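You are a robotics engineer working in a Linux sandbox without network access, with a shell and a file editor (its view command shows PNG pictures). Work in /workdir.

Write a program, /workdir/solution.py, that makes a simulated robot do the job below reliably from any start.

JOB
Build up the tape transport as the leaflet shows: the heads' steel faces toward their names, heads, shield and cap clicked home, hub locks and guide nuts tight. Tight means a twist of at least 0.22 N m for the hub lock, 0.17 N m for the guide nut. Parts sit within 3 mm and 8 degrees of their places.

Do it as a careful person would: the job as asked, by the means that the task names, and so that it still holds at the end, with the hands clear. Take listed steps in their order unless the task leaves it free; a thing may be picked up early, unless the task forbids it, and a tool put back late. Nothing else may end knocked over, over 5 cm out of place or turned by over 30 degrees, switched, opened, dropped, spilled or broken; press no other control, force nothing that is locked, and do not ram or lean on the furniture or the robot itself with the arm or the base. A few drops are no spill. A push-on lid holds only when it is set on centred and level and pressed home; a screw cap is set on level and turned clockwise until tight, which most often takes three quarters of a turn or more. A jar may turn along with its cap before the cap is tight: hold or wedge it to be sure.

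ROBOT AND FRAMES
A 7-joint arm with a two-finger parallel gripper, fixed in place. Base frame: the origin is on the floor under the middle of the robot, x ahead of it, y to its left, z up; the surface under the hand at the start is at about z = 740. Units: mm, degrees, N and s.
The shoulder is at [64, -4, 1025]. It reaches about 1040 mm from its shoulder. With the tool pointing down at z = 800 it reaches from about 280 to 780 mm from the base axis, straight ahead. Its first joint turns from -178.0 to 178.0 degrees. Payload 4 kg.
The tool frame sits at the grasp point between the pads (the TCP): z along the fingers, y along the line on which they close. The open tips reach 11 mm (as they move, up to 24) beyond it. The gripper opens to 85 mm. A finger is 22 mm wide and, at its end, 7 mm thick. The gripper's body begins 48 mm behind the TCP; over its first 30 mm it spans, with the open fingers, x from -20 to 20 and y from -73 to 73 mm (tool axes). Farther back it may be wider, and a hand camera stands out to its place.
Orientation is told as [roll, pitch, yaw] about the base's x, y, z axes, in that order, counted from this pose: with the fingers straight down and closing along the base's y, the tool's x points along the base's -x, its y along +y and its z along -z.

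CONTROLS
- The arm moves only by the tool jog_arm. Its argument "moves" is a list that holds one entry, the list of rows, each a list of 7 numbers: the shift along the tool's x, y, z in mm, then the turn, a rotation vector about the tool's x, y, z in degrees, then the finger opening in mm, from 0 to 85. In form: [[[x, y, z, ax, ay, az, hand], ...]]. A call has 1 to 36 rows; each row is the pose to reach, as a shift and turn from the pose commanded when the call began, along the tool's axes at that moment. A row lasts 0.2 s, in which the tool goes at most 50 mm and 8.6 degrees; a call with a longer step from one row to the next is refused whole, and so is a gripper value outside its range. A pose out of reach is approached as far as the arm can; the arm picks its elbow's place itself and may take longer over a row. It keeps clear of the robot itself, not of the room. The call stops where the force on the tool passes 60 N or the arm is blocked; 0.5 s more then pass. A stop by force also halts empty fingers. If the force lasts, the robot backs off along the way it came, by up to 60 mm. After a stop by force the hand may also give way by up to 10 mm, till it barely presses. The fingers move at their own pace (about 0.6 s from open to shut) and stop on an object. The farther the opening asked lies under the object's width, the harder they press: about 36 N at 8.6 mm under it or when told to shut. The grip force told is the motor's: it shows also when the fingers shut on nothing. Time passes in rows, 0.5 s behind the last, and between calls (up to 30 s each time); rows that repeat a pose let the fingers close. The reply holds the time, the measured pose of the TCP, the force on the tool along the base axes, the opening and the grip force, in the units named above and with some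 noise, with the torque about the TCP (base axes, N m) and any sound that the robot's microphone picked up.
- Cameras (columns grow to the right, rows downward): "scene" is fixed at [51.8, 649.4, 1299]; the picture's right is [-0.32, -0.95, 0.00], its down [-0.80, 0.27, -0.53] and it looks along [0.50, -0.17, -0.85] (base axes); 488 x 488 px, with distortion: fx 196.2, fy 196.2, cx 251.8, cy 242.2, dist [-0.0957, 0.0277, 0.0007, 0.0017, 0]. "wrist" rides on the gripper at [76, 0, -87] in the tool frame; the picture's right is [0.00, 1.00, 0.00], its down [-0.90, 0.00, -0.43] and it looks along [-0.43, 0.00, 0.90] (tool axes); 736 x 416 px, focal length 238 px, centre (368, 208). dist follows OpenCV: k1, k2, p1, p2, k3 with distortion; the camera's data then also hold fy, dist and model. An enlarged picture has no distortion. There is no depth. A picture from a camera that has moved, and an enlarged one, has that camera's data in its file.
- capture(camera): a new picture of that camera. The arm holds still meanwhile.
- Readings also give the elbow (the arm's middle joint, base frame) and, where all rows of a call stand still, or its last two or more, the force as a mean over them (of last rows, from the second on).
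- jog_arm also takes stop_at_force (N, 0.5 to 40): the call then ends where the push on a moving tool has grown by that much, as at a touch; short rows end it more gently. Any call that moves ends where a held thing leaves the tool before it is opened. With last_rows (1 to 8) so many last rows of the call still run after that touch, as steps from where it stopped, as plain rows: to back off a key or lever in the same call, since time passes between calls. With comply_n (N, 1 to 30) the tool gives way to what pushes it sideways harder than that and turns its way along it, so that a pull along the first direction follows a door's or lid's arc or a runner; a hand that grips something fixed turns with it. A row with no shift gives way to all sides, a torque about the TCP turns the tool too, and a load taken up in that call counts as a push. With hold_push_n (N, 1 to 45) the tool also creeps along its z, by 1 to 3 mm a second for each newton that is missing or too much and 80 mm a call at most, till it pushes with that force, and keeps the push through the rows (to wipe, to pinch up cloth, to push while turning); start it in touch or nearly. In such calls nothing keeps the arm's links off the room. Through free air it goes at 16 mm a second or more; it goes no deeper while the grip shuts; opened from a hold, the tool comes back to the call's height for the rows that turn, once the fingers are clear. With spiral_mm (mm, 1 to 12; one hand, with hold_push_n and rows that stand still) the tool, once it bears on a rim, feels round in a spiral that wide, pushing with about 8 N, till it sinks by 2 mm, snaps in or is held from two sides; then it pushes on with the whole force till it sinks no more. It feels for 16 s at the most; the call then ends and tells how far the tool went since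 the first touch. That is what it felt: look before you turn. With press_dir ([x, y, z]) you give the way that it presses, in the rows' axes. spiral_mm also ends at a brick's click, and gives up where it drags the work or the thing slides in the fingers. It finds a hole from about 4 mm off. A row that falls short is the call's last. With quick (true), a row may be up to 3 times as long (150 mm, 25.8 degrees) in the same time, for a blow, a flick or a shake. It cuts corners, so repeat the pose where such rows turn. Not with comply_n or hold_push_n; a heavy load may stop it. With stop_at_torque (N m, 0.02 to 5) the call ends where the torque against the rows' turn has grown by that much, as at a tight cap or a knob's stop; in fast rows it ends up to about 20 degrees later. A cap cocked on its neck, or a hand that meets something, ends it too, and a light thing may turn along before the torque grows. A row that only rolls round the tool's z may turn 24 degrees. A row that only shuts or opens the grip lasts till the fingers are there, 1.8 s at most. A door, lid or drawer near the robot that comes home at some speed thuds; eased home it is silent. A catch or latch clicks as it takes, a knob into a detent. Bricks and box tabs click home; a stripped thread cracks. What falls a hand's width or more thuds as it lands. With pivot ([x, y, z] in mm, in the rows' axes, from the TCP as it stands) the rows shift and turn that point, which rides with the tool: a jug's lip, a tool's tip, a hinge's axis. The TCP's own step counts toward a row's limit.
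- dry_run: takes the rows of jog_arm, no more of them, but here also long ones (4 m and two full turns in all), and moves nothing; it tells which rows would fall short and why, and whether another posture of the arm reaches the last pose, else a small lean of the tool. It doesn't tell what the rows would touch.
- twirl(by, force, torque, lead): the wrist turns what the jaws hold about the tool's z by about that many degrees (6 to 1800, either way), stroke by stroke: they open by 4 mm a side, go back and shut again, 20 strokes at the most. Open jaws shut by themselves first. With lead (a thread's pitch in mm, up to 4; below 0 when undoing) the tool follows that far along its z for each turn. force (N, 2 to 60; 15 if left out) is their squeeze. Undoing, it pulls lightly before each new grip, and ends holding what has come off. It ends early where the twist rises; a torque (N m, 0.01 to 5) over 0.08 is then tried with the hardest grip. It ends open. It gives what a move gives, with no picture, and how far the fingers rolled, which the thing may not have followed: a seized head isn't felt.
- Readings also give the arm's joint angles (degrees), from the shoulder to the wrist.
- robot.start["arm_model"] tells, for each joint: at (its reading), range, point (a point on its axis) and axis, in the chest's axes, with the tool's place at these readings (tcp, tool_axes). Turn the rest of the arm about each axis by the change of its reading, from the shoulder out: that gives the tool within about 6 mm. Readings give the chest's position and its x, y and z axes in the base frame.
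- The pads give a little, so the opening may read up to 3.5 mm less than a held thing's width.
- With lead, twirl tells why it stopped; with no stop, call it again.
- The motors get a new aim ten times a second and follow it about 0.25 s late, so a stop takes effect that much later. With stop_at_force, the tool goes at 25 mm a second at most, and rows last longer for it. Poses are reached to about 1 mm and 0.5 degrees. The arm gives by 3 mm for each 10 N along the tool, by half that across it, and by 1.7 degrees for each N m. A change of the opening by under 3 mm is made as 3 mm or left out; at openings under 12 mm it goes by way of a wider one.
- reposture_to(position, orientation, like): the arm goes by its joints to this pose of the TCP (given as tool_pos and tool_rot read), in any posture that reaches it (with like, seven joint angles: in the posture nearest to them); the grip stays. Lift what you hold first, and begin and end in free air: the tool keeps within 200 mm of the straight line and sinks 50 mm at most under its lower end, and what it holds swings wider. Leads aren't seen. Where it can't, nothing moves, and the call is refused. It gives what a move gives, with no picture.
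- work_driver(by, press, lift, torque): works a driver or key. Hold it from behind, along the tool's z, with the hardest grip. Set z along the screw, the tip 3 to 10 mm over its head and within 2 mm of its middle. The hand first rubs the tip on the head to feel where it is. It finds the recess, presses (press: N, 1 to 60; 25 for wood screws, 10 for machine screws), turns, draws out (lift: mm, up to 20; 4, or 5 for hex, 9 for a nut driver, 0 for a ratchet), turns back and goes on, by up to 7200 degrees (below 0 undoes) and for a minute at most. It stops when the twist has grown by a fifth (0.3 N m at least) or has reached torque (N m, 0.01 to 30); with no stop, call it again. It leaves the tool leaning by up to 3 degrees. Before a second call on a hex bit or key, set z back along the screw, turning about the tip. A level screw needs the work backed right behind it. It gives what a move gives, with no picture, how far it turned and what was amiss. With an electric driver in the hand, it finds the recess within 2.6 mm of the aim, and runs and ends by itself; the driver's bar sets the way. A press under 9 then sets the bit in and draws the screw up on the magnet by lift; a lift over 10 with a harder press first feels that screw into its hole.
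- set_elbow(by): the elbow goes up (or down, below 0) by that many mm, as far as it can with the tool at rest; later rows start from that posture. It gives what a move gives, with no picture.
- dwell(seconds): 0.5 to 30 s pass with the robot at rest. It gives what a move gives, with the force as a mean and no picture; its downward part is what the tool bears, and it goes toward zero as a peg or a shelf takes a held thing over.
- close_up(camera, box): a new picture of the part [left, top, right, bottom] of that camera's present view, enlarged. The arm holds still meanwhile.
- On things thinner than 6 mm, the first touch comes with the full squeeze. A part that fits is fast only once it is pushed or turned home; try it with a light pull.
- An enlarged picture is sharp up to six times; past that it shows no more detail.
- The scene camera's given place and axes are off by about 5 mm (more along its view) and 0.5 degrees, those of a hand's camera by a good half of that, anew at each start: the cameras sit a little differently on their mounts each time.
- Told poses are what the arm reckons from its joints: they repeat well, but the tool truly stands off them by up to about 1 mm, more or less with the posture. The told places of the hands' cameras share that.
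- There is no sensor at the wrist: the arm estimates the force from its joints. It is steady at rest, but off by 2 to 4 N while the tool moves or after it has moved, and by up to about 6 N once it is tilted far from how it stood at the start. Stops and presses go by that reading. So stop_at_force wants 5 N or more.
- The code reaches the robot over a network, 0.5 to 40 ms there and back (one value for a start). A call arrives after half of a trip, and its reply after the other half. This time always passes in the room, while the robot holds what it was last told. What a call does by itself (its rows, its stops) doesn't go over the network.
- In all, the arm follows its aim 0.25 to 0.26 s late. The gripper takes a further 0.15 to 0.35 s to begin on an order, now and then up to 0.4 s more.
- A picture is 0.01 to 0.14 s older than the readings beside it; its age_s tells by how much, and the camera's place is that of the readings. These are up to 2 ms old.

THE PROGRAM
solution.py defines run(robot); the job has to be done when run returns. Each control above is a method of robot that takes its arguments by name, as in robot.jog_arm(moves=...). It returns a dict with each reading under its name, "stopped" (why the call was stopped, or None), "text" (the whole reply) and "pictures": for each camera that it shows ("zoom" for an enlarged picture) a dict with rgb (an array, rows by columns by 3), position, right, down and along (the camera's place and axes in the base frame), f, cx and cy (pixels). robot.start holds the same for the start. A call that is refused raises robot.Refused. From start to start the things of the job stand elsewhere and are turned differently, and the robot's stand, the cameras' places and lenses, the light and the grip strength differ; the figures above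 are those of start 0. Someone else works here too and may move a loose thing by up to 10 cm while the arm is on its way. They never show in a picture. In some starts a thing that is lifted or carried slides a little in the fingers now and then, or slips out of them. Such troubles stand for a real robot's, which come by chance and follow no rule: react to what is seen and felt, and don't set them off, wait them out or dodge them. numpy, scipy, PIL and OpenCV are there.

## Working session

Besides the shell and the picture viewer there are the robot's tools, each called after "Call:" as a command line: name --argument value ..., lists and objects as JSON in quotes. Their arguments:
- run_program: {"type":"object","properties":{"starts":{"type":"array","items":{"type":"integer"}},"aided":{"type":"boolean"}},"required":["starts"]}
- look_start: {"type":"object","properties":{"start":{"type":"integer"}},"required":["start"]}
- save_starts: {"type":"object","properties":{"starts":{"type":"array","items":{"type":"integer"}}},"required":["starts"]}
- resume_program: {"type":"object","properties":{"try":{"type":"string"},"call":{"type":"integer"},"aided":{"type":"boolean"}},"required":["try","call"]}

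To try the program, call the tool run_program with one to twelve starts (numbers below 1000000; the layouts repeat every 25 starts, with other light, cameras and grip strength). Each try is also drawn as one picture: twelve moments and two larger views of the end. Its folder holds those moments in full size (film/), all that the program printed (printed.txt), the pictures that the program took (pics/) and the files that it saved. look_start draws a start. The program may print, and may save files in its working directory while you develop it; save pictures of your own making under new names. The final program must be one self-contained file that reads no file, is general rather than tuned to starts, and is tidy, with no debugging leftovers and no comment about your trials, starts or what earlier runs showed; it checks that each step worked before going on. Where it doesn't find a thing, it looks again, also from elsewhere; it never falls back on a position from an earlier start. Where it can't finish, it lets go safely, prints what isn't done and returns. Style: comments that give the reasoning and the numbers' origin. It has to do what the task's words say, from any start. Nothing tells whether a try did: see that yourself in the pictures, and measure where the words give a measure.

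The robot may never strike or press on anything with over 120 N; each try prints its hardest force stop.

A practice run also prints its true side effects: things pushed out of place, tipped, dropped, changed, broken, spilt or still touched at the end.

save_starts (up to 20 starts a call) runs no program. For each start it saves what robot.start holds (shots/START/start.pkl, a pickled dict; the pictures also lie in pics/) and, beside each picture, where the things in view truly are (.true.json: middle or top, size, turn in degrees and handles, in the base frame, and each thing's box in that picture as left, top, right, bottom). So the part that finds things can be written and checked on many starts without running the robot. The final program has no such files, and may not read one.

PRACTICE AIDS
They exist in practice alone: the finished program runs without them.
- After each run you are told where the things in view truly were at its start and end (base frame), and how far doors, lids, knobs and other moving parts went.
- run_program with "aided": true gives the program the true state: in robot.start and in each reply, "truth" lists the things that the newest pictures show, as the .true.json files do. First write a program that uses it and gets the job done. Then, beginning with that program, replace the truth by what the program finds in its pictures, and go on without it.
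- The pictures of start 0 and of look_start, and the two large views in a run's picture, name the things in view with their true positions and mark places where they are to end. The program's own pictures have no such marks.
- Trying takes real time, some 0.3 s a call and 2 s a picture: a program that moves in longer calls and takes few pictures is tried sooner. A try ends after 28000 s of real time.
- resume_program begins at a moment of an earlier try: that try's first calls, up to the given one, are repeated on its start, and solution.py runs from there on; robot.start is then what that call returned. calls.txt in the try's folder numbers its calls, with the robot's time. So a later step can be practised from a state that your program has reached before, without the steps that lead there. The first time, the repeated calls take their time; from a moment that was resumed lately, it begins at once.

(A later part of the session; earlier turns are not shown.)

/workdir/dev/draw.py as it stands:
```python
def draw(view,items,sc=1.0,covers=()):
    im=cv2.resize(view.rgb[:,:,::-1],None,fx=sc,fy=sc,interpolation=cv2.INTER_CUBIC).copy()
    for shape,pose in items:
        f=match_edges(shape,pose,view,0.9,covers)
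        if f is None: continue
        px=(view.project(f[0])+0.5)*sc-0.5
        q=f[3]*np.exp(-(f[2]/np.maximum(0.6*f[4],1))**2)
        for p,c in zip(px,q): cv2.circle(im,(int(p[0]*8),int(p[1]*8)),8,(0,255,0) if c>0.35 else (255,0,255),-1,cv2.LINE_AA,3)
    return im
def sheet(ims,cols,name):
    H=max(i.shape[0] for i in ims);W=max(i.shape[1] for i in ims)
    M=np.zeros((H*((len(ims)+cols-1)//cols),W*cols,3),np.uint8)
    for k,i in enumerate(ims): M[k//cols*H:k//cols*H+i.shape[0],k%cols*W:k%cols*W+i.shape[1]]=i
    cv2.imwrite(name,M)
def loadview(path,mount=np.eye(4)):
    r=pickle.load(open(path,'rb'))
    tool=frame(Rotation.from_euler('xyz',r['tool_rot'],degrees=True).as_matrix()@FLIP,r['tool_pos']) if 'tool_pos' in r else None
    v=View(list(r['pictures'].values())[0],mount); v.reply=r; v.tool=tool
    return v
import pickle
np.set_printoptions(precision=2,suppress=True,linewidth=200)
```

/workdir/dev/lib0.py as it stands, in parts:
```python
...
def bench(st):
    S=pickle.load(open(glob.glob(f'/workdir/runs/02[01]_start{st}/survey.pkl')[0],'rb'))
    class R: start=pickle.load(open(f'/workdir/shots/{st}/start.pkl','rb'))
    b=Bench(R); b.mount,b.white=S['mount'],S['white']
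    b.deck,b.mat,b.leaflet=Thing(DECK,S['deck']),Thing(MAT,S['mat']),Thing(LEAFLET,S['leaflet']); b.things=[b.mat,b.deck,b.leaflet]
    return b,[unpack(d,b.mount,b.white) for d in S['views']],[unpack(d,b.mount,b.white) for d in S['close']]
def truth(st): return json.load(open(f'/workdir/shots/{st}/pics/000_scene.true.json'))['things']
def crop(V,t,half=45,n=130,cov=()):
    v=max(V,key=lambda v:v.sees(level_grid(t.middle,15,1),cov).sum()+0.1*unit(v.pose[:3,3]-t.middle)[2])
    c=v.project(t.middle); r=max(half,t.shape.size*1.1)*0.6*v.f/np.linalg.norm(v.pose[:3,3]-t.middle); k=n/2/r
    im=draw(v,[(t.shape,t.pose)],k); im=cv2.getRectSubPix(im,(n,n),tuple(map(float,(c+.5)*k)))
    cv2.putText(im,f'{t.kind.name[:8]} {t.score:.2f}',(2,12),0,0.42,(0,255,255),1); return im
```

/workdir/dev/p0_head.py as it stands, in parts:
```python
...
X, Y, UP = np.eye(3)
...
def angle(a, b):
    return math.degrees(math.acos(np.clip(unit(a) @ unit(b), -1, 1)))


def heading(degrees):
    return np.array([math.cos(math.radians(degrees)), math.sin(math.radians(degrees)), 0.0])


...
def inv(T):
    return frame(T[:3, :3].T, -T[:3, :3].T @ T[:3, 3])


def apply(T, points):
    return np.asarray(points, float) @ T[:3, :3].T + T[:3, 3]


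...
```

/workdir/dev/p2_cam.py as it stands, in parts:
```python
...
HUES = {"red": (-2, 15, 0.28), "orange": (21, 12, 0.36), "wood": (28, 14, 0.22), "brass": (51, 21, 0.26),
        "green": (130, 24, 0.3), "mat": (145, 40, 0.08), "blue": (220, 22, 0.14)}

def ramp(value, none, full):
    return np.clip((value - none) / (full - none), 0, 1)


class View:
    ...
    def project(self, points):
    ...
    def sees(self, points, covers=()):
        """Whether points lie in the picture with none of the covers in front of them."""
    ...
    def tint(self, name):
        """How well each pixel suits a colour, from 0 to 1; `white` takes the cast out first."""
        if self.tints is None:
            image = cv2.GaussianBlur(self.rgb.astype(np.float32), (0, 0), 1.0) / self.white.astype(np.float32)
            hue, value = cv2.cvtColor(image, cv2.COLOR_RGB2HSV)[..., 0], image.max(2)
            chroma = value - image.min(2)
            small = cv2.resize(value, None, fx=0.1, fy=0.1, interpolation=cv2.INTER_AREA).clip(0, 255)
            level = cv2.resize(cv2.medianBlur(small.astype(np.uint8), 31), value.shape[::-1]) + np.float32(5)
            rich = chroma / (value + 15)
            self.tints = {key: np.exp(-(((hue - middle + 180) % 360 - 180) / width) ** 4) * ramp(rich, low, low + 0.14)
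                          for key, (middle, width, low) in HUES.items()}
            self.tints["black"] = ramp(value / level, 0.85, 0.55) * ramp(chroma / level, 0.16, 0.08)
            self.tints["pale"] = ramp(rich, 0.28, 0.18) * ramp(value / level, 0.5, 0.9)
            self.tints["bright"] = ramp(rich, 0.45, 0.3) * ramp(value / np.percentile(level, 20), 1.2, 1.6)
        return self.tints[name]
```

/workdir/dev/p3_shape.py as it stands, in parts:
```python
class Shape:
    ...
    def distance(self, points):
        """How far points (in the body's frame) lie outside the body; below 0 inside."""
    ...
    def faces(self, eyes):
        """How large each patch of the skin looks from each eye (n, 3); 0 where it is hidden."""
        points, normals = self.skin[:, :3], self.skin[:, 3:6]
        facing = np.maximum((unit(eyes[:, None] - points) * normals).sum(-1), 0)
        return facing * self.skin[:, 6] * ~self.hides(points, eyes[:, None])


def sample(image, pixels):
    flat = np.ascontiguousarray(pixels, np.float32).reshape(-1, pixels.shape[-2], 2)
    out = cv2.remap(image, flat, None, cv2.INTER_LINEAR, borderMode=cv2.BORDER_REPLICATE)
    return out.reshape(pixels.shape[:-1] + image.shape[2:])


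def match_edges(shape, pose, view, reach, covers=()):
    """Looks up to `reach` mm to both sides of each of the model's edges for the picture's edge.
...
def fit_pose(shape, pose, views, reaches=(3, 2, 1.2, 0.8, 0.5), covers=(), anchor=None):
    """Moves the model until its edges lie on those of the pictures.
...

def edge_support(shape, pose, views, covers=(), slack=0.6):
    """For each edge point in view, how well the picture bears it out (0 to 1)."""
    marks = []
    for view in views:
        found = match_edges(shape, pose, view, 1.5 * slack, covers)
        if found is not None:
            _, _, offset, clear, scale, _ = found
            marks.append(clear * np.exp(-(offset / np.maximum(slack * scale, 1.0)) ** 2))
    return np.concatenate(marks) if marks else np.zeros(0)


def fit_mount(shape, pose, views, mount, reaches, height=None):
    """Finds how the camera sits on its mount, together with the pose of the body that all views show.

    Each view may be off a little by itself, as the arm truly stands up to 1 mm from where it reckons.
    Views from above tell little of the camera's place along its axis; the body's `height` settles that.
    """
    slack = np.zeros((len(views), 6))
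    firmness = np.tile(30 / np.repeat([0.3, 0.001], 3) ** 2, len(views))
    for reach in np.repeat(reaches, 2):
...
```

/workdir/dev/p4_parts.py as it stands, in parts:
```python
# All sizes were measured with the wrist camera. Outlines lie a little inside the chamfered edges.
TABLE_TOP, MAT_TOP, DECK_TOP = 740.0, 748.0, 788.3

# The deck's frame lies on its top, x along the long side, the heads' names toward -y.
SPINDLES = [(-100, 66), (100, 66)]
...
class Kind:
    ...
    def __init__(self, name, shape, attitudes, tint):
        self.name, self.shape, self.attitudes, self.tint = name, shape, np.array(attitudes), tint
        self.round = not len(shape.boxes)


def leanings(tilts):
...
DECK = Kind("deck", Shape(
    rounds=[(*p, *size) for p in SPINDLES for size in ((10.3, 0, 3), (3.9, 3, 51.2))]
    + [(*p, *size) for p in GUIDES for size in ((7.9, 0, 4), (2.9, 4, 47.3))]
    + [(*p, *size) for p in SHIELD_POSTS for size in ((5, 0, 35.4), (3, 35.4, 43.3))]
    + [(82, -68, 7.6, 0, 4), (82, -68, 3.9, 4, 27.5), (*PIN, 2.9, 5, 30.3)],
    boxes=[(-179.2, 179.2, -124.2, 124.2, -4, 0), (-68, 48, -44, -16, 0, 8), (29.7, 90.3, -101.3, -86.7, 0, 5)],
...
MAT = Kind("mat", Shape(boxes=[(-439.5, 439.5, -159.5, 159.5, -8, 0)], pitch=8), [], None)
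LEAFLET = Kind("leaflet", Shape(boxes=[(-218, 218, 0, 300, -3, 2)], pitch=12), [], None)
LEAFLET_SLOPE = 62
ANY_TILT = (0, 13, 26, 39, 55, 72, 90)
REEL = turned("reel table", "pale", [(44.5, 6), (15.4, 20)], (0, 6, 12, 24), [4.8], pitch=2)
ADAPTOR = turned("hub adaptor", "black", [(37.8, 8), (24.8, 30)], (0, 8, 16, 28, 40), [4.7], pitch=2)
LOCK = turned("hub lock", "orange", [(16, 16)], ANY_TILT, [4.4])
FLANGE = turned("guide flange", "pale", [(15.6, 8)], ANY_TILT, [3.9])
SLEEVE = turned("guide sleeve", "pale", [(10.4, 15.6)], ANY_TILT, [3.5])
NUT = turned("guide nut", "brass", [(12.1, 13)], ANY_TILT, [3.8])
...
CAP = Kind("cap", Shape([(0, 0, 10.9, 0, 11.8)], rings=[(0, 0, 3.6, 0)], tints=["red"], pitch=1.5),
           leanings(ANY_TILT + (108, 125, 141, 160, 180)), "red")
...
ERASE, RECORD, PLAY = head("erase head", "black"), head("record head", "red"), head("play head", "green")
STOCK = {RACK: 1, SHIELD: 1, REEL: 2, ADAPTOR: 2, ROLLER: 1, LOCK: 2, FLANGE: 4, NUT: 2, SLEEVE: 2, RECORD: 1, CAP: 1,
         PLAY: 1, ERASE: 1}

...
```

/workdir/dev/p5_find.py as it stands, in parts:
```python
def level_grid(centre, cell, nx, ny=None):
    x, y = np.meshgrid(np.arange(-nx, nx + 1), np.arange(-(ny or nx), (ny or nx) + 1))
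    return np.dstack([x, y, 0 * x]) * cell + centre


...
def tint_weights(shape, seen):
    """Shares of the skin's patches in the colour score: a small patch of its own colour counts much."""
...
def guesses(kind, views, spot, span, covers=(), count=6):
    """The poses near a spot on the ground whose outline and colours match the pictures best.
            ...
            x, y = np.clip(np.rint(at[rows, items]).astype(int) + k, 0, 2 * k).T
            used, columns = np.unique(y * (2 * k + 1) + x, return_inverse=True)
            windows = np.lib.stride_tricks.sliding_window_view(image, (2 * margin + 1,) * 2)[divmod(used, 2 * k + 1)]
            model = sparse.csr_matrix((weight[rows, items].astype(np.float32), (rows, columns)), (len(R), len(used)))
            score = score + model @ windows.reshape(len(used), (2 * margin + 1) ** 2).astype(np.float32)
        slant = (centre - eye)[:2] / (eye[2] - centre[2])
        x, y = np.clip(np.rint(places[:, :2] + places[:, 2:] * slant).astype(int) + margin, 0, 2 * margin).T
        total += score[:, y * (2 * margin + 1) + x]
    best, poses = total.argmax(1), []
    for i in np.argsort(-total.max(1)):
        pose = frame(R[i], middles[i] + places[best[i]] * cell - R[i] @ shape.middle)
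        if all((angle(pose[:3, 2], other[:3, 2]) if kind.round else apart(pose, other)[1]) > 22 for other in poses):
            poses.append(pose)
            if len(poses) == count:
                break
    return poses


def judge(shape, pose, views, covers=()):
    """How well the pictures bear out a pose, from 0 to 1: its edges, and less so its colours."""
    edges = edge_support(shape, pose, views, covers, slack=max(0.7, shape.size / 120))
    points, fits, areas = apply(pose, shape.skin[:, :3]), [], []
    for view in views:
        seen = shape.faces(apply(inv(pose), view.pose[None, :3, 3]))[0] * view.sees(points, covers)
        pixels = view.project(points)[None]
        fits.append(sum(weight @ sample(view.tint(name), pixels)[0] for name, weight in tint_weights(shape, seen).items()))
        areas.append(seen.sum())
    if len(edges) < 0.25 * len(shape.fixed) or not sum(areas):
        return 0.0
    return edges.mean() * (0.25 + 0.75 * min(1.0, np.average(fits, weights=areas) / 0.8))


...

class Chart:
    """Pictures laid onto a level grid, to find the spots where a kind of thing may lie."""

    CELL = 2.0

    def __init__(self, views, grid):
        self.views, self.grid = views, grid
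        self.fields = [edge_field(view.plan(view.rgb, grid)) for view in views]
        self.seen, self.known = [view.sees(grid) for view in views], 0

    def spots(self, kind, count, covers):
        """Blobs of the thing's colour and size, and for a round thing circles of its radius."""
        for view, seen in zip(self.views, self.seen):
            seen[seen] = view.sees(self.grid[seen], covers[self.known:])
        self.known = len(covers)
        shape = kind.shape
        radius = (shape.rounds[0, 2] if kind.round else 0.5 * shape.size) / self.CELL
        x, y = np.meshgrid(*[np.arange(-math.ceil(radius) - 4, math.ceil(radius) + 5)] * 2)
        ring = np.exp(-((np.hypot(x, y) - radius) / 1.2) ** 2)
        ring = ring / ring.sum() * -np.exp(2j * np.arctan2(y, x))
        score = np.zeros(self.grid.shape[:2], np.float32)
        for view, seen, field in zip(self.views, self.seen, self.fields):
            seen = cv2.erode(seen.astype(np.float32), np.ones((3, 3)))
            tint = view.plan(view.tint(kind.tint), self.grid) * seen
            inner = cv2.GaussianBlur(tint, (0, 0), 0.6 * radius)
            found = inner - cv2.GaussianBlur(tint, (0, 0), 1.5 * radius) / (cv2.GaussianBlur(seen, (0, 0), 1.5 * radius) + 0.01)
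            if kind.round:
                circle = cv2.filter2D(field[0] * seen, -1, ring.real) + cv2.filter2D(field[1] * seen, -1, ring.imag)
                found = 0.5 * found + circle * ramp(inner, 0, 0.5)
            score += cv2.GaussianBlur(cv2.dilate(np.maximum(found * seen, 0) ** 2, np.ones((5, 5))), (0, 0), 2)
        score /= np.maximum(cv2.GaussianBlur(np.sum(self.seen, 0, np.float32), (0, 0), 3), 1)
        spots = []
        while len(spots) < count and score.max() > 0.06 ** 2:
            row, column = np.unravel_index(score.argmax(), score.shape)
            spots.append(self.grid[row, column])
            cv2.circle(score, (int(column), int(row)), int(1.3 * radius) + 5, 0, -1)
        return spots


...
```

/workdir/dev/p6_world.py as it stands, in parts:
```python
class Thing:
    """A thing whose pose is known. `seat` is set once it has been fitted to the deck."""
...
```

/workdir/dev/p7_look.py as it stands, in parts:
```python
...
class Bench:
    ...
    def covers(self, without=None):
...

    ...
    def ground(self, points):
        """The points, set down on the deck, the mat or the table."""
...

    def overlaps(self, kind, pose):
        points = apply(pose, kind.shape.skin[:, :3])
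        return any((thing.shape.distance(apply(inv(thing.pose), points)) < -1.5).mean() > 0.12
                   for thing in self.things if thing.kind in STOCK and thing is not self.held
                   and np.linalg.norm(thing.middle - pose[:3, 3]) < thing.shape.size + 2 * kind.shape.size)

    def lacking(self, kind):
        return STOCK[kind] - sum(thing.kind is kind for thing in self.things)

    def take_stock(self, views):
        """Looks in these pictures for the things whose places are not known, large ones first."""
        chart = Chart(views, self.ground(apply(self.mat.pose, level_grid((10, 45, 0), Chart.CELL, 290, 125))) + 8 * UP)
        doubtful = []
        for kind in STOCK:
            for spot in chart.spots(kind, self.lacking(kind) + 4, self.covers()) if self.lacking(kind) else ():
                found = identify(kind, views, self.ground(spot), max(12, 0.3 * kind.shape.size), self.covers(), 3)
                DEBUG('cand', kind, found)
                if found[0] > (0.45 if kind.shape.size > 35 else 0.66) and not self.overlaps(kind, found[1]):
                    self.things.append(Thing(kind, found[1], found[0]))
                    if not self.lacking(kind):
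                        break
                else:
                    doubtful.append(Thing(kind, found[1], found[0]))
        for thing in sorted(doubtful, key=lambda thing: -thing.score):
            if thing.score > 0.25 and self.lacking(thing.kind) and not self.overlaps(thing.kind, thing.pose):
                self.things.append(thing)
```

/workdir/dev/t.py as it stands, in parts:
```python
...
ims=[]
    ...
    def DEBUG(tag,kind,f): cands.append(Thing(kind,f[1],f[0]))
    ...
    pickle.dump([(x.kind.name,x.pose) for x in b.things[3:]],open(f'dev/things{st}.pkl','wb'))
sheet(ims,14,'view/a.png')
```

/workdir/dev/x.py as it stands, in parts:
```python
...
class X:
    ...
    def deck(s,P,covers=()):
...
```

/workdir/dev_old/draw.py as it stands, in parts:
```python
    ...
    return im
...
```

View /workdir/view/a.png

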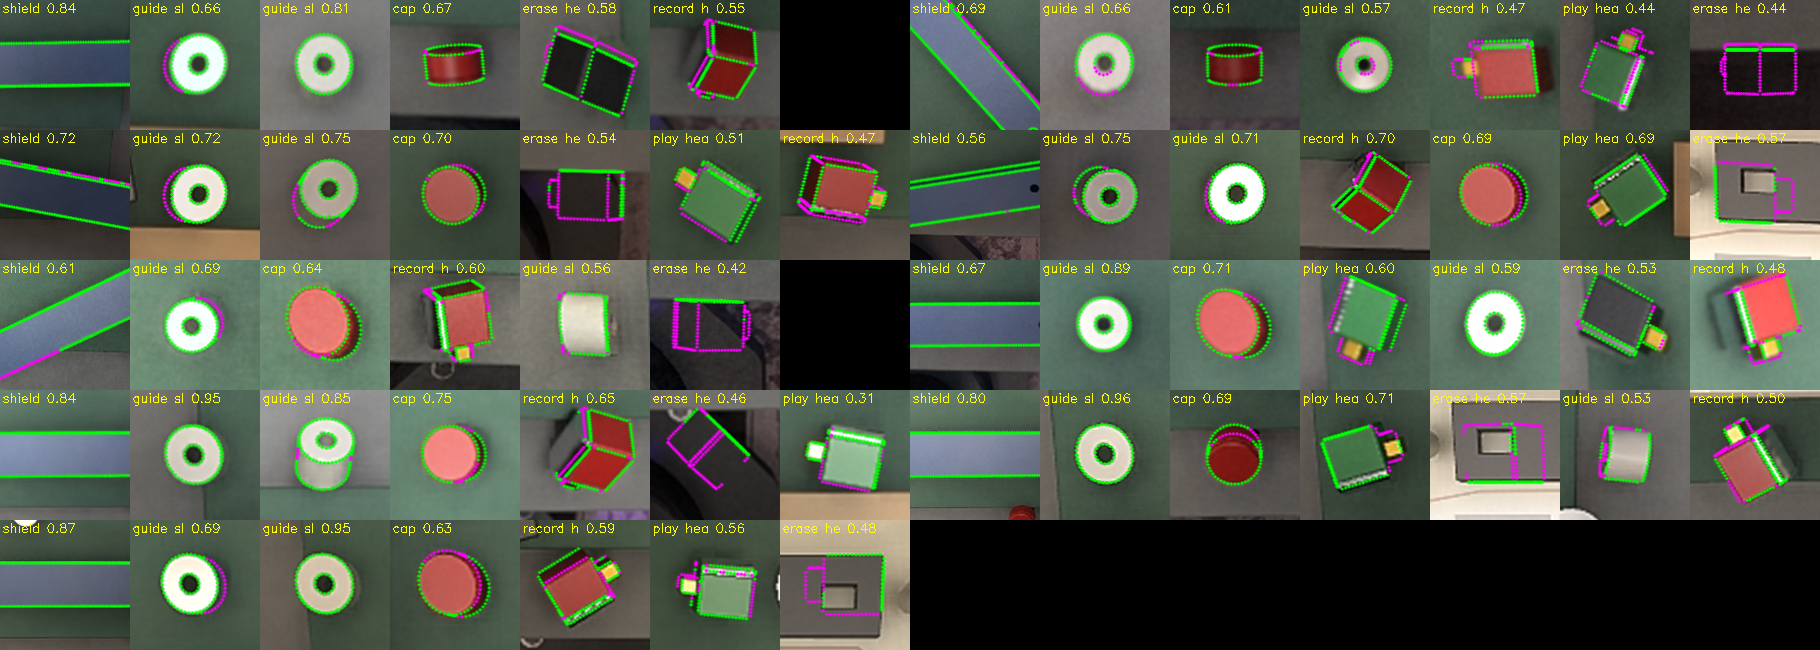

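```bash
cd /workdir; python - <<'E'
p='/workdir/dev/p2_cam.py'; s=open(p).read()
s=s.replace('"green": (130, 24, 0.3), "mat": (145, 40, 0.08), ','"green": (138, 40, 0.08), ')
open(p,'w').write(s)
p='/workdir/dev/p5_find.py'; s=open(p).read()
s=s.replace('''    best, poses = total.argmax(1), []
''','''    total -= 0.003 * cell * np.abs(places[:, 2])
    best, poses = total.argmax(1), []
''')
a=s.index('def judge('); b=s.index('class Chart')
s=s[:a]+'''def spill(kind, pose, view):
    """How much of the thing's colour lies 4 mm outside its outline, where there should be none."""
    if kind.tint in ("pale", "green"):       # the table's and the mat's own colours
        return 0.0
    middle = apply(pose, kind.shape.middle)
    centre, ways = view.project(middle), np.array([heading(a)[:2] for a in range(0, 360, 15)])
    support = ((view.project(apply(pose, kind.shape.points)) - centre) @ ways.T).max(0)
    support += 4 * view.f / np.linalg.norm(middle - view.pose[:3, 3])
    radii = (support / np.maximum(ways @ ways.T, 1e-3)).min(1)
    return sample(view.tint(kind.tint), (centre + radii[:, None] * ways)[None]).mean()


def judge(kind, pose, views, covers=()):
    """How well the pictures bear out a pose, from 0 to 1: its edges, and less so its colours."""
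    shape = kind.shape
    edges = edge_support(shape, pose, views, covers, slack=max(0.7, shape.size / 120))
    points, fits, areas = apply(pose, shape.skin[:, :3]), [], []
    for view in views:
        seen = shape.faces(apply(inv(pose), view.pose[None, :3, 3]))[0] * view.sees(points, covers)
        pixels = view.project(points)[None]
        fit = sum(weight @ sample(view.tint(name), pixels)[0] for name, weight in tint_weights(shape, seen).items())
        fits.append(min(1.0, fit / 0.8) * ramp(spill(kind, pose, view), 0.7, 0.2))
        areas.append(seen.sum())
    if len(edges) < 0.25 * len(shape.fixed) or not sum(areas):
        return 0.0
    return edges.mean() * (0.25 + 0.75 * np.average(fits, weights=areas))


def settle(shape, pose, views, covers=(), reach=None):
    """Fits a guess. One picture alone hardly tells the height, which is then kept as it is."""
    reach = reach or max(2.0, shape.size / 22)
    middle = apply(pose, shape.middle)[None]
    spread = 2.0 if sum(view.sees(middle, covers)[0] for view in views) > 1 else 0.1
    return fit_pose(shape, pose, views, np.geomspace(reach, 0.7, 4), covers, (pose, np.eye(4), (9, 9, spread, 1, 1, 1)))


def identify(kind, views, spot, span=12, covers=(), count=6):
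    """The best pose of a thing near a spot on the ground, as (score, pose)."""
    views = [view for view in views if view.sees(level_grid(spot, kind.shape.size / 2, 1), covers).any()]
    poses = [settle(kind.shape, pose, views, covers) for pose in guesses(kind, views, spot, span, covers, count)]
    return max(((judge(kind, pose, views, covers), pose) for pose in poses), key=lambda found: found[0])


'''+s[b:]
s=s.replace('''                found = 0.5 * found + circle * ramp(inner, 0, 0.5)
''','''                found = 0.5 * found + circle * ramp(inner, 0, 0.5)
            elif shape.size < 30:
                a, b, busy = (cv2.GaussianBlur(layer * seen, (0, 0), radius) for layer in (*field, np.hypot(*field)))
                found = 0.5 * np.maximum(found, 0) + 2 * (busy - np.hypot(a, b)) * ramp(inner, 0, 0.4)
''').replace('''"""Blobs of the thing's colour and size, and for a round thing circles of its radius."""''','''"""Blobs of the thing's colour and size, with circles of its radius or with edges of all directions."""''')
open(p,'w').write(s)
p='/workdir/dev/p7_look.py'; s=open(p).read()
a=s.index('    def overlaps('); b=s.index('    def lacking(')
s=s[:a]+'''    def overlaps(self, kind, pose, without=None):
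        """Whether a thing in this pose would share room with a known one."""
        def sunk(shape, T, other, U):
            return (other.distance(apply(inv(U) @ T, shape.skin[:, :3])) < -1.0).mean() > 0.12

        for shape, T in self.covers(without):
            if np.linalg.norm(T[:3, 3] - pose[:3, 3]) < 2 * (shape.size + kind.shape.size):
                if sunk(kind.shape, pose, shape, T) or sunk(shape, T, kind.shape, pose):
                    return True
        posts = np.c_[DECK.shape.rounds[:, :2], DECK.shape.rounds[:, 3] + 3]
        return kind.shape.distance(apply(inv(pose) @ self.deck.pose, posts)).min() < -2

'''+s[b:]
s=s.replace("(0.45 if kind.shape.size > 35 else 0.66)","(0.45 if kind.shape.size > 35 else 0.62 if kind.round else 0.55)")
open(p,'w').write(s)
E
(python dev/t.py 0 2 5 7 > /tmp/a.txt; cp view/a.png view/a1.png) & sleep 8; sed 's/view\/a.png/view\/a2.png/' dev/t.py > dev/t2.py; python dev/t2.py 9 12 13 16 19 > /tmp/b.txt; wait; cat /tmp/a.txt /tmp/b.txt; python -c "
import cv2,numpy as np; cv2.imwrite('view/a.png',np.vstack([cv2.imread('view/a1.png'),cv2.imread('view/a2.png')]))"
```

```text
0 16 s  rack 0.82 shie 0.76 tabl 0.69(2) tabl 0.74(1) adap 0.54(1) adap 0.63(1) roll 0.74(4) lock 0.76(1) lock 0.65(2) flan 0.77(4) flan 0.70(1) flan 0.71(1) flan 0.64(1) nut 0.87(3) nut 0.75(2) slee 0.66(1) slee 0.82(3) cap 0.67 play 0.58 eras 0.58 reco 0.55 
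   lacking [] rejected []
2 28 s  rack 0.78 shie 0.70 tabl 0.68(1) tabl 0.67(1) adap 0.49(1) roll 0.78(8) lock 0.70(2) lock 0.79(3) flan 0.67(1) flan 0.64(1) flan 0.74(4) nut 0.68(0) nut 0.65(2) slee 0.69(4) flan 0.61(157) cap 0.57 slee 0.57(1) play 0.50 reco 0.44 adap 0.44(1) eras 0.39 
   lacking [] rejected ['guide flange 0.61', 'guide sleeve 0.46', 'cap 0.38', 'cap 0.37', 'cap 0.35', 'play head 0.42', 'erase head 0.58']
5 24 s  rack 0.82 shie 0.72 tabl 0.80(1) tabl 0.80(1) adap 0.66(2) adap 0.69(1) roll 0.87(2) lock 0.77(2) lock 0.72(1) flan 0.84(3) flan 0.80(1) flan 0.74(1) flan 0.76(1) nut 0.71(1) slee 0.72(1) slee 0.77(1) cap 0.68 play 0.62 reco 0.48 nut 0.47(1) eras 0.41 
   lacking [] rejected ['play head 0.36', 'erase head 0.47', 'erase head 0.40']
7 16 s  rack 0.87 shie 0.56 tabl 0.81(2) tabl 0.79(3) adap 0.72(3) adap 0.68(2) roll 0.85(1) lock 0.75(4) lock 0.83(3) flan 0.84(4) flan 0.80(2) flan 0.84(4) flan 0.76(3) nut 0.78(4) nut 0.83(3) slee 0.75(4) slee 0.71(3) reco 0.56 cap 0.69 play 0.70 eras 0.50 
   lacking [] rejected []
9 24 s  rack 0.73 shie 0.61 tabl 0.76(2) tabl 0.75(2) adap 0.70(2) adap 0.57(2) roll 0.78(3) lock 0.76(1) flan 0.74(1) flan 0.73(1) nut 0.76(3) slee 0.68(1) play 0.61 lock 0.62(2) cap 0.60 flan 0.55(181) flan 0.55(172) reco 0.55 slee 0.53(89) eras 0.32 
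   lacking ['guide nut'] rejected ['guide sleeve 0.35', 'guide sleeve 0.49', 'guide sleeve 0.40', 'guide sleeve 0.50', 'cap 0.40', 'cap 0.37', 'erase head 0.46', 'erase head 0.62']
12 24 s  rack 0.59 shie 0.64 tabl 0.70(1) tabl 0.62(2) adap 0.59(1) adap 0.55(2) roll 0.78(1) lock 0.68(2) lock 0.89(1) flan 0.64(2) flan 0.73(3) flan 0.66(2) slee 0.90(1) cap 0.68 play 0.66 slee 0.58(3) nut 0.54(2) eras 0.53 flan 0.49(7) reco 0.48 
   lacking ['guide nut'] rejected ['erase head 0.36']
13 19 s  rack 0.78 shie 0.84 tabl 0.78(1) tabl 0.48(2) adap 0.62(1) adap 0.61(1) roll 0.68(1) lock 0.64(4) lock 0.64(1) flan 0.80(1) flan 0.80(2) flan 0.82(1) flan 0.76(2) nut 0.81(1) nut 0.80(2) slee 0.95(6) slee 0.86(5) reco 0.65 cap 0.74 play 0.66 eras 0.34 
   lacking [] rejected ['erase head 0.39']
16 21 s  rack 0.73 shie 0.80 tabl 0.74(0) tabl 0.77(1) adap 0.75(0) adap 0.69(2) roll 0.67(1) lock 0.73(2) lock 0.67(2) flan 0.85(3) flan 0.77(1) flan 0.65(1) flan 0.76(1) nut 0.77(3) slee 0.86(3) cap 0.63 play 0.67 slee 0.53(2) reco 0.50 eras 0.46 
   lacking ['guide nut'] rejected ['guide sleeve 0.36', 'guide sleeve 0.46', 'record head 0.36']
19 18 s  rack 0.89 shie 0.84 tabl 0.82(2) tabl 0.78(1) adap 0.75(1) adap 0.68(2) lock 0.81(2) lock 0.74(2) flan 0.85(3) flan 0.79(1) flan 0.78(1) flan 0.68(1) nut 0.96(1) nut 0.74(2) slee 0.69(1) slee 0.87(3) reco 0.58 cap 0.63 play 0.62 roll 0.62(2) eras 0.55 
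   lacking [] rejected []
```

View /workdir/view/a.png

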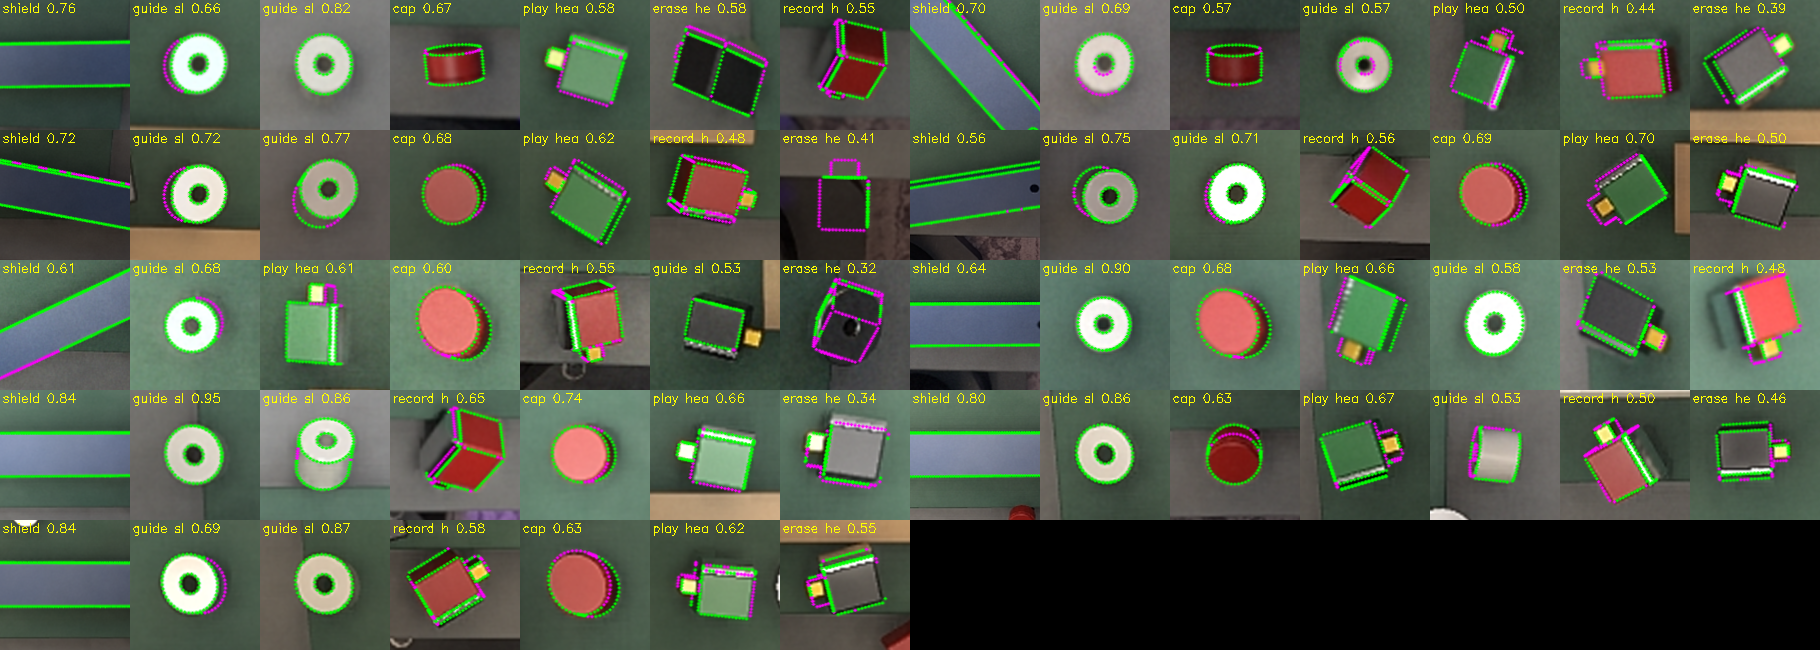

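```bash
cd /workdir; cat > dev/t2.py <<'E'
exec(open('dev/lib0.py').read())
ims=[]; K={k.name:k for k in STOCK}
for st in (2,5,9,12,16):
    b,V,C=bench(st); tr=truth(st); th=[Thing(K[n],T) for n,T in pickle.load(open(f'dev/things{st}.pkl','rb'))]
    for y in tr[1:]:
        if min([np.linalg.norm(x.middle-y['centre']) for x in th if x.kind.name==y['name']]+[99])>6:
            k=K[y['name']]; s,T=identify(k,V,b.ground(np.array(y['centre'])),12,b.covers(),3)
            print(st,y['name'],y['centre'],y['tilt'],round(s,2),apply(T,k.shape.middle)); x=Thing(k,T,s)
            v=max(V,key=lambda v:v.sees(level_grid(x.middle,15,1)).sum()); c=v.project(x.middle)
            ims+=[crop(V,x),cv2.resize(cv2.getRectSubPix(v.rgb[:,:,::-1].copy(),(65,65),tuple(map(float,c))),(130,130)),cv2.cvtColor(cv2.resize(cv2.getRectSubPix((v.tint(k.tint)*255).astype(np.uint8),(65,65),tuple(map(float,c))),(130,130)),cv2.COLOR_GRAY2BGR)]
    for x in th:
        e=[np.linalg.norm(x.middle-y['centre']) for y in tr if y['name']==x.kind.name]
        if e and min(e)>15: print('  false',x.kind.name,apply(inv(b.deck.pose),x.middle))
sheet(ims,12,'view/a.png')
E
python dev/t2.py
```

```text
2 guide flange [880.0, 136.0, 744.0] 0 0.61 [877.34 136.47 743.99]
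2 pinch roller [648.0, 37.0, 756.0] 0 0.78 [646.34  36.91 763.52]
  false guide flange [-206.92  396.76  -32.66]
9 guide sleeve [19.0, 727.0, 750.0] 90 0.49 [ 19.   727.   750.51]
9 guide flange [611.0, 40.0, 751.0] 26 0.21 [620.94  23.61 760.86]
9 guide flange [708.0, 133.0, 750.0] 22 0.28 [709.9  132.21 751.75]
9 guide nut [109.0, 639.0, 754.0] 0 0.23 [109.8  639.57 754.5 ]
  false guide flange [-165.44  256.35  -36.57]
  false guide flange [-154.76  334.23  -38.43]
  false guide sleeve [-69.93 464.03 -31.84]
12 guide flange [365.0, 587.0, 750.0] 21 0.49 [365.07 590.46 743.91]
12 guide nut [421.0, 469.0, 754.0] 0 0.21 [421.86 467.26 759.8 ]
16 guide nut [141.0, 519.0, 754.0] 0 0.24 [142.   519.72 754.5 ]
```

View /workdir/view/a.png

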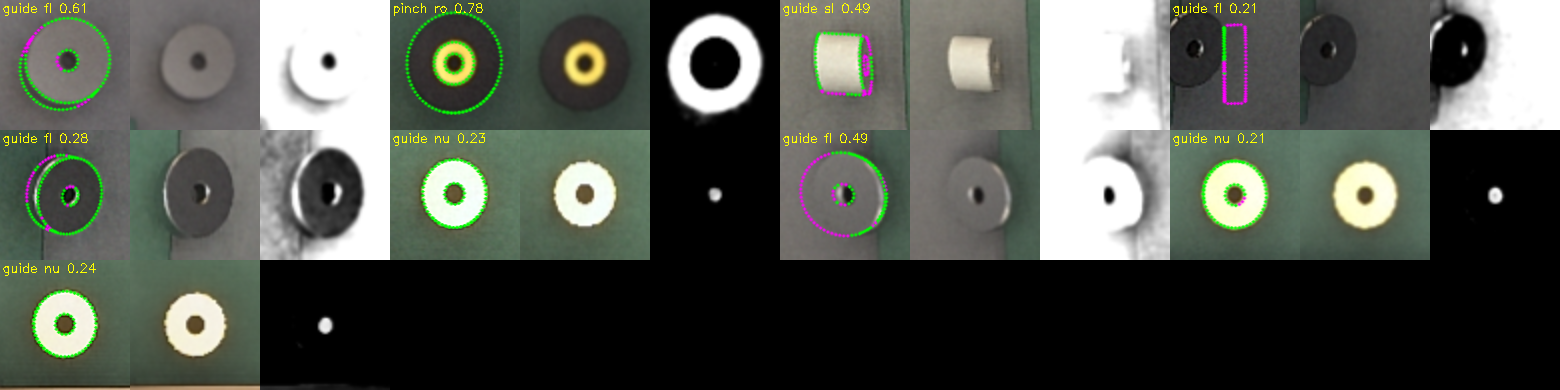

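```bash
cd /workdir; python - <<'E'
p='/workdir/dev/p2_cam.py'; s=open(p).read()
s=s.replace('''            self.tints["pale"] = ramp(rich, 0.28, 0.18) * ramp(value / level, 0.5, 0.9)
''','''            self.tints["steel"] = ramp(rich, 0.28, 0.18)           # mirrors the room: dark or bright
            self.tints["pale"] = self.tints["steel"] * ramp(value / level, 0.7, 1.05)
            self.tints["brass"] = np.maximum(self.tints["brass"], ramp(value - chroma / 2, 195, 220))    # or glare
''')
open(p,'w').write(s)
p='/workdir/dev/p4_parts.py'; s=open(p).read()
s=s.replace('"reel table", "pale"','"reel table", "steel"').replace('"guide flange", "pale"','"guide flange", "steel"')
s=s.replace("LOCK: 2, FLANGE: 4, NUT: 2, SLEEVE: 2, RECORD: 1, CAP: 1,\n         PLAY: 1, ERASE: 1}","LOCK: 2, NUT: 2, SLEEVE: 2, FLANGE: 4, CAP: 1, RECORD: 1,\n         PLAY: 1, ERASE: 1}")
open(p,'w').write(s)
p='/workdir/dev/p5_find.py'; s=open(p).read()
s=s.replace('''    if kind.tint in ("pale", "green"):       # the table's and the mat's own colours
        return 0.0
''','''    if kind.tint in ("steel", "pale", "green"):       # the table's and the mat's own colours
        return 0.0
''').replace("ramp(spill(kind, pose, view), 0.7, 0.2)","ramp(spill(kind, pose, view), 0.8, 0.3)")
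s=s.replace('''    def __init__(self, views, grid):''','''    def __init__(self, views, grid, allowed):''').replace("[view.sees(grid) for view in views], 0","[view.sees(grid) & allowed for view in views], 0")
open(p,'w').write(s)
p='/workdir/dev/p7_look.py'; s=open(p).read()
a=s.index('    def take_stock(')
s=s[:a]+'''    def take_stock(self, views, on_deck=False):
        """Looks in these pictures for the things whose places are not known, large ones first."""
        grid = self.ground(apply(self.mat.pose, level_grid((10, 50, 0), Chart.CELL, 290, 126)))
        chart = Chart(views, grid + 8 * UP, (grid[..., 2] > MAT_TOP + 10) == on_deck)
        doubtful = []
        for kind in STOCK:
            for spot in chart.spots(kind, self.lacking(kind) + 5, self.covers()) if self.lacking(kind) else ():
                score, pose = identify(kind, views, self.ground(spot), max(12, 0.3 * kind.shape.size), self.covers(), 3)
                DEBUG('cand', kind, (score, pose))
                thing = Thing(kind, pose, score)
                if apply(inv(self.mat.pose), thing.middle)[1] < TABLE_FRONT or self.overlaps(kind, pose):
                    continue
                (self.things if score > kind.sure else doubtful).append(thing)
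                if not self.lacking(kind):
                    break
        for thing in sorted(doubtful, key=lambda thing: thing.kind.sure - thing.score):
            if thing.score > 0.5 * thing.kind.sure and self.lacking(thing.kind) and not self.overlaps(thing.kind, thing.pose):
                self.things.append(thing)


'''
open(p,'w').write(s)
p='/workdir/dev/p4_parts.py'; s=open(p).read()
s=s.replace('''        self.round = not len(shape.boxes)
''','''        self.round = not len(shape.boxes)
        self.sure = 0.4 if shape.size > 35 else 0.64 if self.round else 0.52      # scores that look-alikes stay under
''').replace("740.0, 748.0, 788.3\n","740.0, 748.0, 788.3\nTABLE_FRONT = -200         # the table's near edge, from the middle of the mat\n")
open(p,'w').write(s)
E
cp dev/t.py dev/tstock.py; sed -i "s/sheet(ims,14,'view\/a.png')/sheet(ims,14,'view\/a%s.png'%sys.argv[1])/" dev/tstock.py
python dev/tstock.py 0 2 5 7 > /tmp/a.txt & python dev/tstock.py 9 12 13 16 19 > /tmp/b.txt; wait; cat /tmp/a.txt /tmp/b.txt; python -c "
import cv2,numpy as np; cv2.imwrite('view/a.png',np.vstack([cv2.imread('view/a0.png'),cv2.imread('view/a9.png')]))"
```

```text
0 15 s  rack 0.82 shie 0.73 tabl 0.74(1) tabl 0.69(2) adap 0.49(1) adap 0.63(1) roll 0.74(4) lock 0.76(1) lock 0.65(2) nut 0.87(3) nut 0.75(2) slee 0.82(3) flan 0.80(7) flan 0.70(1) flan 0.71(1) flan 0.67(1) cap 0.67 reco 0.55 play 0.54 eras 0.58 slee 0.63(1) 
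   lacking [] rejected ['guide sleeve 0.61']
2 30 s  rack 0.78 shie 0.70 tabl 0.71(1) tabl 0.67(1) adap 0.45(1) adap 0.45(2) roll 0.78(8) lock 0.79(3) lock 0.70(2) nut 0.68(1) nut 0.65(2) slee 0.69(4) flan 0.67(1) flan 0.74(4) reco 0.52 flan 0.64(1) flan 0.61(3) play 0.49 cap 0.57 slee 0.55(1) eras 0.40 
   lacking [] rejected ['guide flange 0.57', 'guide flange 0.48', 'guide flange 0.36', 'cap 0.44', 'cap 0.36']
5 28 s  rack 0.82 shie 0.72 tabl 0.80(1) tabl 0.80(1) adap 0.65(2) adap 0.70(1) roll 0.87(2) lock 0.72(1) lock 0.77(2) nut 0.72(1) slee 0.69(1) slee 0.77(1) flan 0.84(3) flan 0.80(1) flan 0.76(1) flan 0.76(1) cap 0.68 play 0.62 reco 0.47 eras 0.45 nut 0.47(1) 
   lacking [] rejected ['erase head 0.50']
7 13 s  rack 0.87 shie 0.64 tabl 0.79(3) tabl 0.81(2) adap 0.73(3) adap 0.68(2) roll 0.85(1) lock 0.75(4) lock 0.83(3) nut 0.86(2) nut 0.82(3) slee 0.75(4) slee 0.64(3) flan 0.85(4) flan 0.80(2) flan 0.84(4) flan 0.76(3) cap 0.69 reco 0.60 play 0.73 eras 0.54 
   lacking [] rejected []
9 20 s  rack 0.73 shie 0.78 tabl 0.76(2) tabl 0.75(2) adap 0.70(2) adap 0.54(1) roll 0.78(3) lock 0.76(1) nut 0.76(3) nut 0.94(1) flan 0.75(1) flan 0.73(1) reco 0.60 play 0.63 eras 0.63 slee 0.63(1) flan 0.62(3) lock 0.62(2) cap 0.61 flan 0.55(181) slee 0.49(243) 
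   lacking [] rejected ['guide sleeve 0.48', 'guide sleeve 0.45', 'guide flange 0.48', 'guide flange 0.55', 'cap 0.39', 'erase head 0.36']
12 22 s  rack 0.59 shie 0.67 tabl 0.70(1) tabl 0.63(1) adap 0.59(1) adap 0.56(2) roll 0.78(1) lock 0.89(1) lock 0.69(2) nut 0.84(6) nut 0.81(2) slee 0.90(1) flan 0.64(2) flan 0.74(3) flan 0.66(2) flan 0.65(190) cap 0.71 play 0.66 eras 0.59 slee 0.60(364) reco 0.48 
   lacking [] rejected ['guide sleeve 0.54', 'guide flange 0.36', 'guide flange 0.49']
13 18 s  rack 0.78 shie 0.79 tabl 0.78(1) tabl 0.49(3) adap 0.59(1) adap 0.61(1) roll 0.68(1) lock 0.64(4) nut 0.81(1) nut 0.80(2) slee 0.95(6) slee 0.86(5) flan 0.81(2) flan 0.80(1) flan 0.82(1) flan 0.76(2) cap 0.75 reco 0.65 play 0.71 lock 0.64(1) eras 0.44 
   lacking [] rejected []
16 21 s  rack 0.73 shie 0.81 tabl 0.79(0) tabl 0.79(1) adap 0.75(0) adap 0.69(2) roll 0.70(1) lock 0.75(2) lock 0.67(2) nut 0.78(3) nut 0.96(1) slee 0.86(3) flan 0.85(3) flan 0.77(1) flan 0.65(1) flan 0.76(1) cap 0.65 play 0.65 eras 0.55 slee 0.62(4) reco 0.50 
   lacking [] rejected []
19 16 s  rack 0.89 shie 0.86 tabl 0.78(1) tabl 0.82(2) adap 0.75(1) adap 0.65(2) roll 0.66(2) lock 0.81(2) lock 0.73(2) nut 0.96(1) nut 0.74(2) slee 0.64(1) slee 0.86(3) flan 0.79(1) flan 0.95(0) flan 0.78(1) flan 0.68(1) reco 0.58 play 0.64 eras 0.54 cap 0.63 
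   lacking [] rejected ['cap 0.44']
```

```bash
cd /workdir; cat > dev/t2.py <<'E'
exec(open('dev/lib0.py').read())
ims=[]; K={k.name:k for k in STOCK}
for st in (9,12):
    b,V,C=bench(st); tr=truth(st); th=[Thing(K[n],T) for n,T in pickle.load(open(f'dev/things{st}.pkl','rb'))]
    for x in th:
        e=[np.linalg.norm(x.middle-y['centre']) for y in tr if y['name']==x.kind.name]
        if e and min(e)>15:
            print('  false',x.kind.name,x.middle,angle(x.pose[:3,2],UP),min((np.linalg.norm(x.middle-y['centre']),y['name']) for y in tr))
            ims+=[crop([v],x,90,200) for v in V if v.sees(x.middle[None])[0]]
sheet(ims,8,'view/a.png')
E
python dev/t2.py
```

```text
  false guide flange [119.37 438.01 752.68] 73.8558881414809 (np.float64(181.0752635913704), 'guide flange')
  false guide sleeve [ 72.48 489.46 750.53] 73.94897196923755 (np.float64(153.971522889966), 'guide nut')
  false guide flange [762.91  96.94 755.75] 87.80664236720995 (np.float64(190.4434136858855), 'guide flange')
  false guide sleeve [768.44 111.79 751.47] 78.23108629444576 (np.float64(205.9861012252309), 'guide flange')
```

View /workdir/view/a.png

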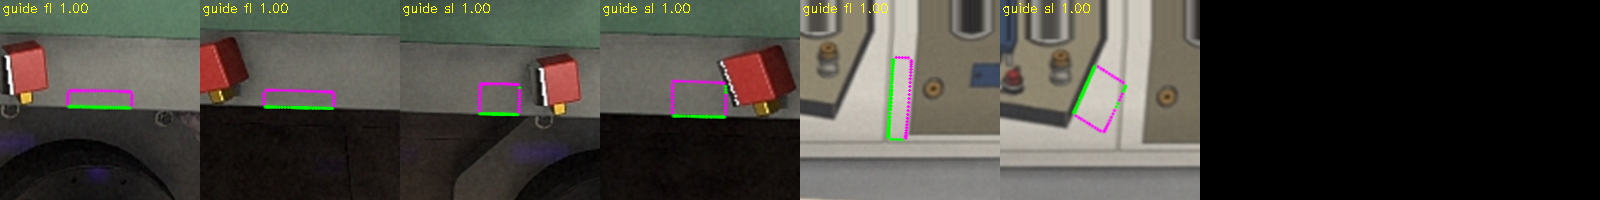

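```bash
cd /workdir; python - <<'E'
p='/workdir/dev/p3_shape.py'; s=open(p).read()
a=s.index('def edge_support('); b=s.index('def fit_mount(')
s=s[:a]+'''def edge_support(shape, pose, views, covers=(), slack=0.6):
    """How well the pictures bear out the model's edges, from 0 to 1.

    The worst direction counts half, so that one long straight edge doesn't pass for a thing.
    """
    scores, counts = [], []
    for view in views:
        found = match_edges(shape, pose, view, 1.5 * slack, covers)
        if found is not None:
            _, normal, offset, clear, scale, _ = found
            marks = clear * np.exp(-(offset / np.maximum(slack * scale, 1.0)) ** 2)
            facing = (normal @ np.array([heading(a)[:2] for a in range(0, 180, 30)]).T) ** 2
            scores.append((marks.mean() + (marks @ facing / (facing.sum(0) + 0.5)).min()) / 2)
            counts.append(len(marks))
    return np.average(scores, weights=counts) if sum(counts) > 0.15 * len(shape.fixed) else 0.0


'''+s[b:]
open(p,'w').write(s)
p='/workdir/dev/p5_find.py'; s=open(p).read()
s=s.replace('''    if len(edges) < 0.25 * len(shape.fixed) or not sum(areas):
        return 0.0
    return edges.mean() * (0.25 + 0.75 * np.average(fits, weights=areas))''','''    return edges * (0.25 + 0.75 * np.average(fits, weights=areas)) if sum(areas) else 0.0''')
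open(p,'w').write(s)
p='/workdir/dev/p4_parts.py'; s=open(p).read()
s=s.replace("(-218, 218, 0, 300, -3, 2)","(-220, 220, -5, 300, -30, 7)").replace("0.4 if shape.size > 35 else 0.64 if self.round else 0.52","0.38 if shape.size > 35 else 0.58 if self.round else 0.48")
open(p,'w').write(s)
E
python dev/tstock.py 0 2 5 7 > /tmp/a.txt & python dev/tstock.py 9 12 13 16 19 > /tmp/b.txt; wait; cat /tmp/a.txt /tmp/b.txt; python -c "
import cv2,numpy as np; cv2.imwrite('view/a.png',np.vstack([cv2.imread('view/a0.png'),cv2.imread('view/a9.png')]))"
```

```text
0 13 s  rack 0.81 shie 0.72 tabl 0.73(1) tabl 0.67(2) adap 0.46(1) adap 0.60(1) roll 0.71(4) lock 0.75(1) lock 0.62(2) nut 0.85(3) nut 0.74(2) slee 0.61(1) slee 0.78(3) flan 0.78(7) flan 0.67(1) flan 0.69(1) flan 0.65(1) cap 0.63 reco 0.53 play 0.51 eras 0.57 
   lacking [] rejected []
2 29 s  rack 0.76 shie 0.62 tabl 0.70(1) tabl 0.66(1) adap 0.44(1) adap 0.43(2) roll 0.77(8) lock 0.77(3) lock 0.69(2) nut 0.64(1) nut 0.63(2) slee 0.65(4) flan 0.65(1) flan 0.61(1) flan 0.72(4) reco 0.51 flan 0.57(3) cap 0.56 play 0.43 slee 0.53(1) eras 0.37 
   lacking [] rejected ['cap 0.38']
5 27 s  rack 0.82 shie 0.71 tabl 0.78(1) tabl 0.78(1) adap 0.64(2) adap 0.67(1) roll 0.87(2) lock 0.69(1) lock 0.74(2) nut 0.69(1) slee 0.67(1) slee 0.76(1) flan 0.81(3) flan 0.78(1) flan 0.72(1) flan 0.73(1) cap 0.64 play 0.59 reco 0.42 eras 0.42 nut 0.47(1) 
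   lacking [] rejected ['erase head 0.39']
7 13 s  rack 0.84 shie 0.45 tabl 0.77(3) tabl 0.80(2) adap 0.71(3) adap 0.66(2) roll 0.84(1) lock 0.72(4) lock 0.83(3) nut 0.85(2) nut 0.80(3) slee 0.73(4) slee 0.62(3) flan 0.83(4) flan 0.79(3) flan 0.82(4) flan 0.72(3) cap 0.66 reco 0.56 play 0.70 eras 0.49 
   lacking [] rejected []
9 16 s  rack 0.73 shie 0.73 tabl 0.74(2) tabl 0.74(2) adap 0.69(2) adap 0.51(1) roll 0.77(3) lock 0.74(1) lock 0.61(2) nut 0.72(3) nut 0.93(1) slee 0.60(1) flan 0.72(1) flan 0.69(1) flan 0.61(3) cap 0.58 reco 0.56 play 0.60 eras 0.60 slee 0.47(1) flan 0.46(1) 
   lacking [] rejected []
12 22 s  shie 0.39 tabl 0.69(1) tabl 0.60(1) adap 0.59(1) adap 0.54(2) roll 0.76(1) lock 0.88(1) lock 0.65(2) nut 0.83(6) nut 0.80(2) slee 0.89(1) flan 0.62(2) flan 0.72(3) flan 0.63(2) cap 0.67 play 0.61 eras 0.52 rack 0.37 reco 0.42 slee 0.51(3) flan 0.48(7) 
   lacking [] rejected []
13 19 s  rack 0.77 shie 0.78 tabl 0.77(1) tabl 0.44(3) adap 0.57(1) adap 0.59(1) roll 0.66(1) lock 0.64(4) lock 0.61(1) nut 0.79(1) nut 0.78(2) slee 0.94(6) slee 0.83(5) flan 0.79(2) flan 0.77(1) flan 0.79(1) flan 0.73(2) cap 0.71 reco 0.63 play 0.70 eras 0.39 
   lacking [] rejected []
16 20 s  rack 0.72 shie 0.79 tabl 0.77(0) tabl 0.77(1) adap 0.75(0) adap 0.67(2) roll 0.68(1) lock 0.73(2) lock 0.66(2) nut 0.75(3) nut 0.95(1) slee 0.85(3) slee 0.60(4) flan 0.84(3) flan 0.75(1) flan 0.62(1) flan 0.74(1) cap 0.60 play 0.63 eras 0.52 reco 0.46 
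   lacking [] rejected []
19 15 s  rack 0.89 shie 0.85 tabl 0.77(1) tabl 0.80(2) adap 0.73(1) adap 0.63(2) roll 0.64(2) lock 0.79(2) lock 0.71(2) nut 0.95(1) nut 0.73(2) slee 0.61(1) slee 0.84(3) flan 0.77(1) flan 0.94(0) flan 0.76(1) flan 0.67(1) cap 0.60 reco 0.54 play 0.60 eras 0.53 
   lacking [] rejected []
```

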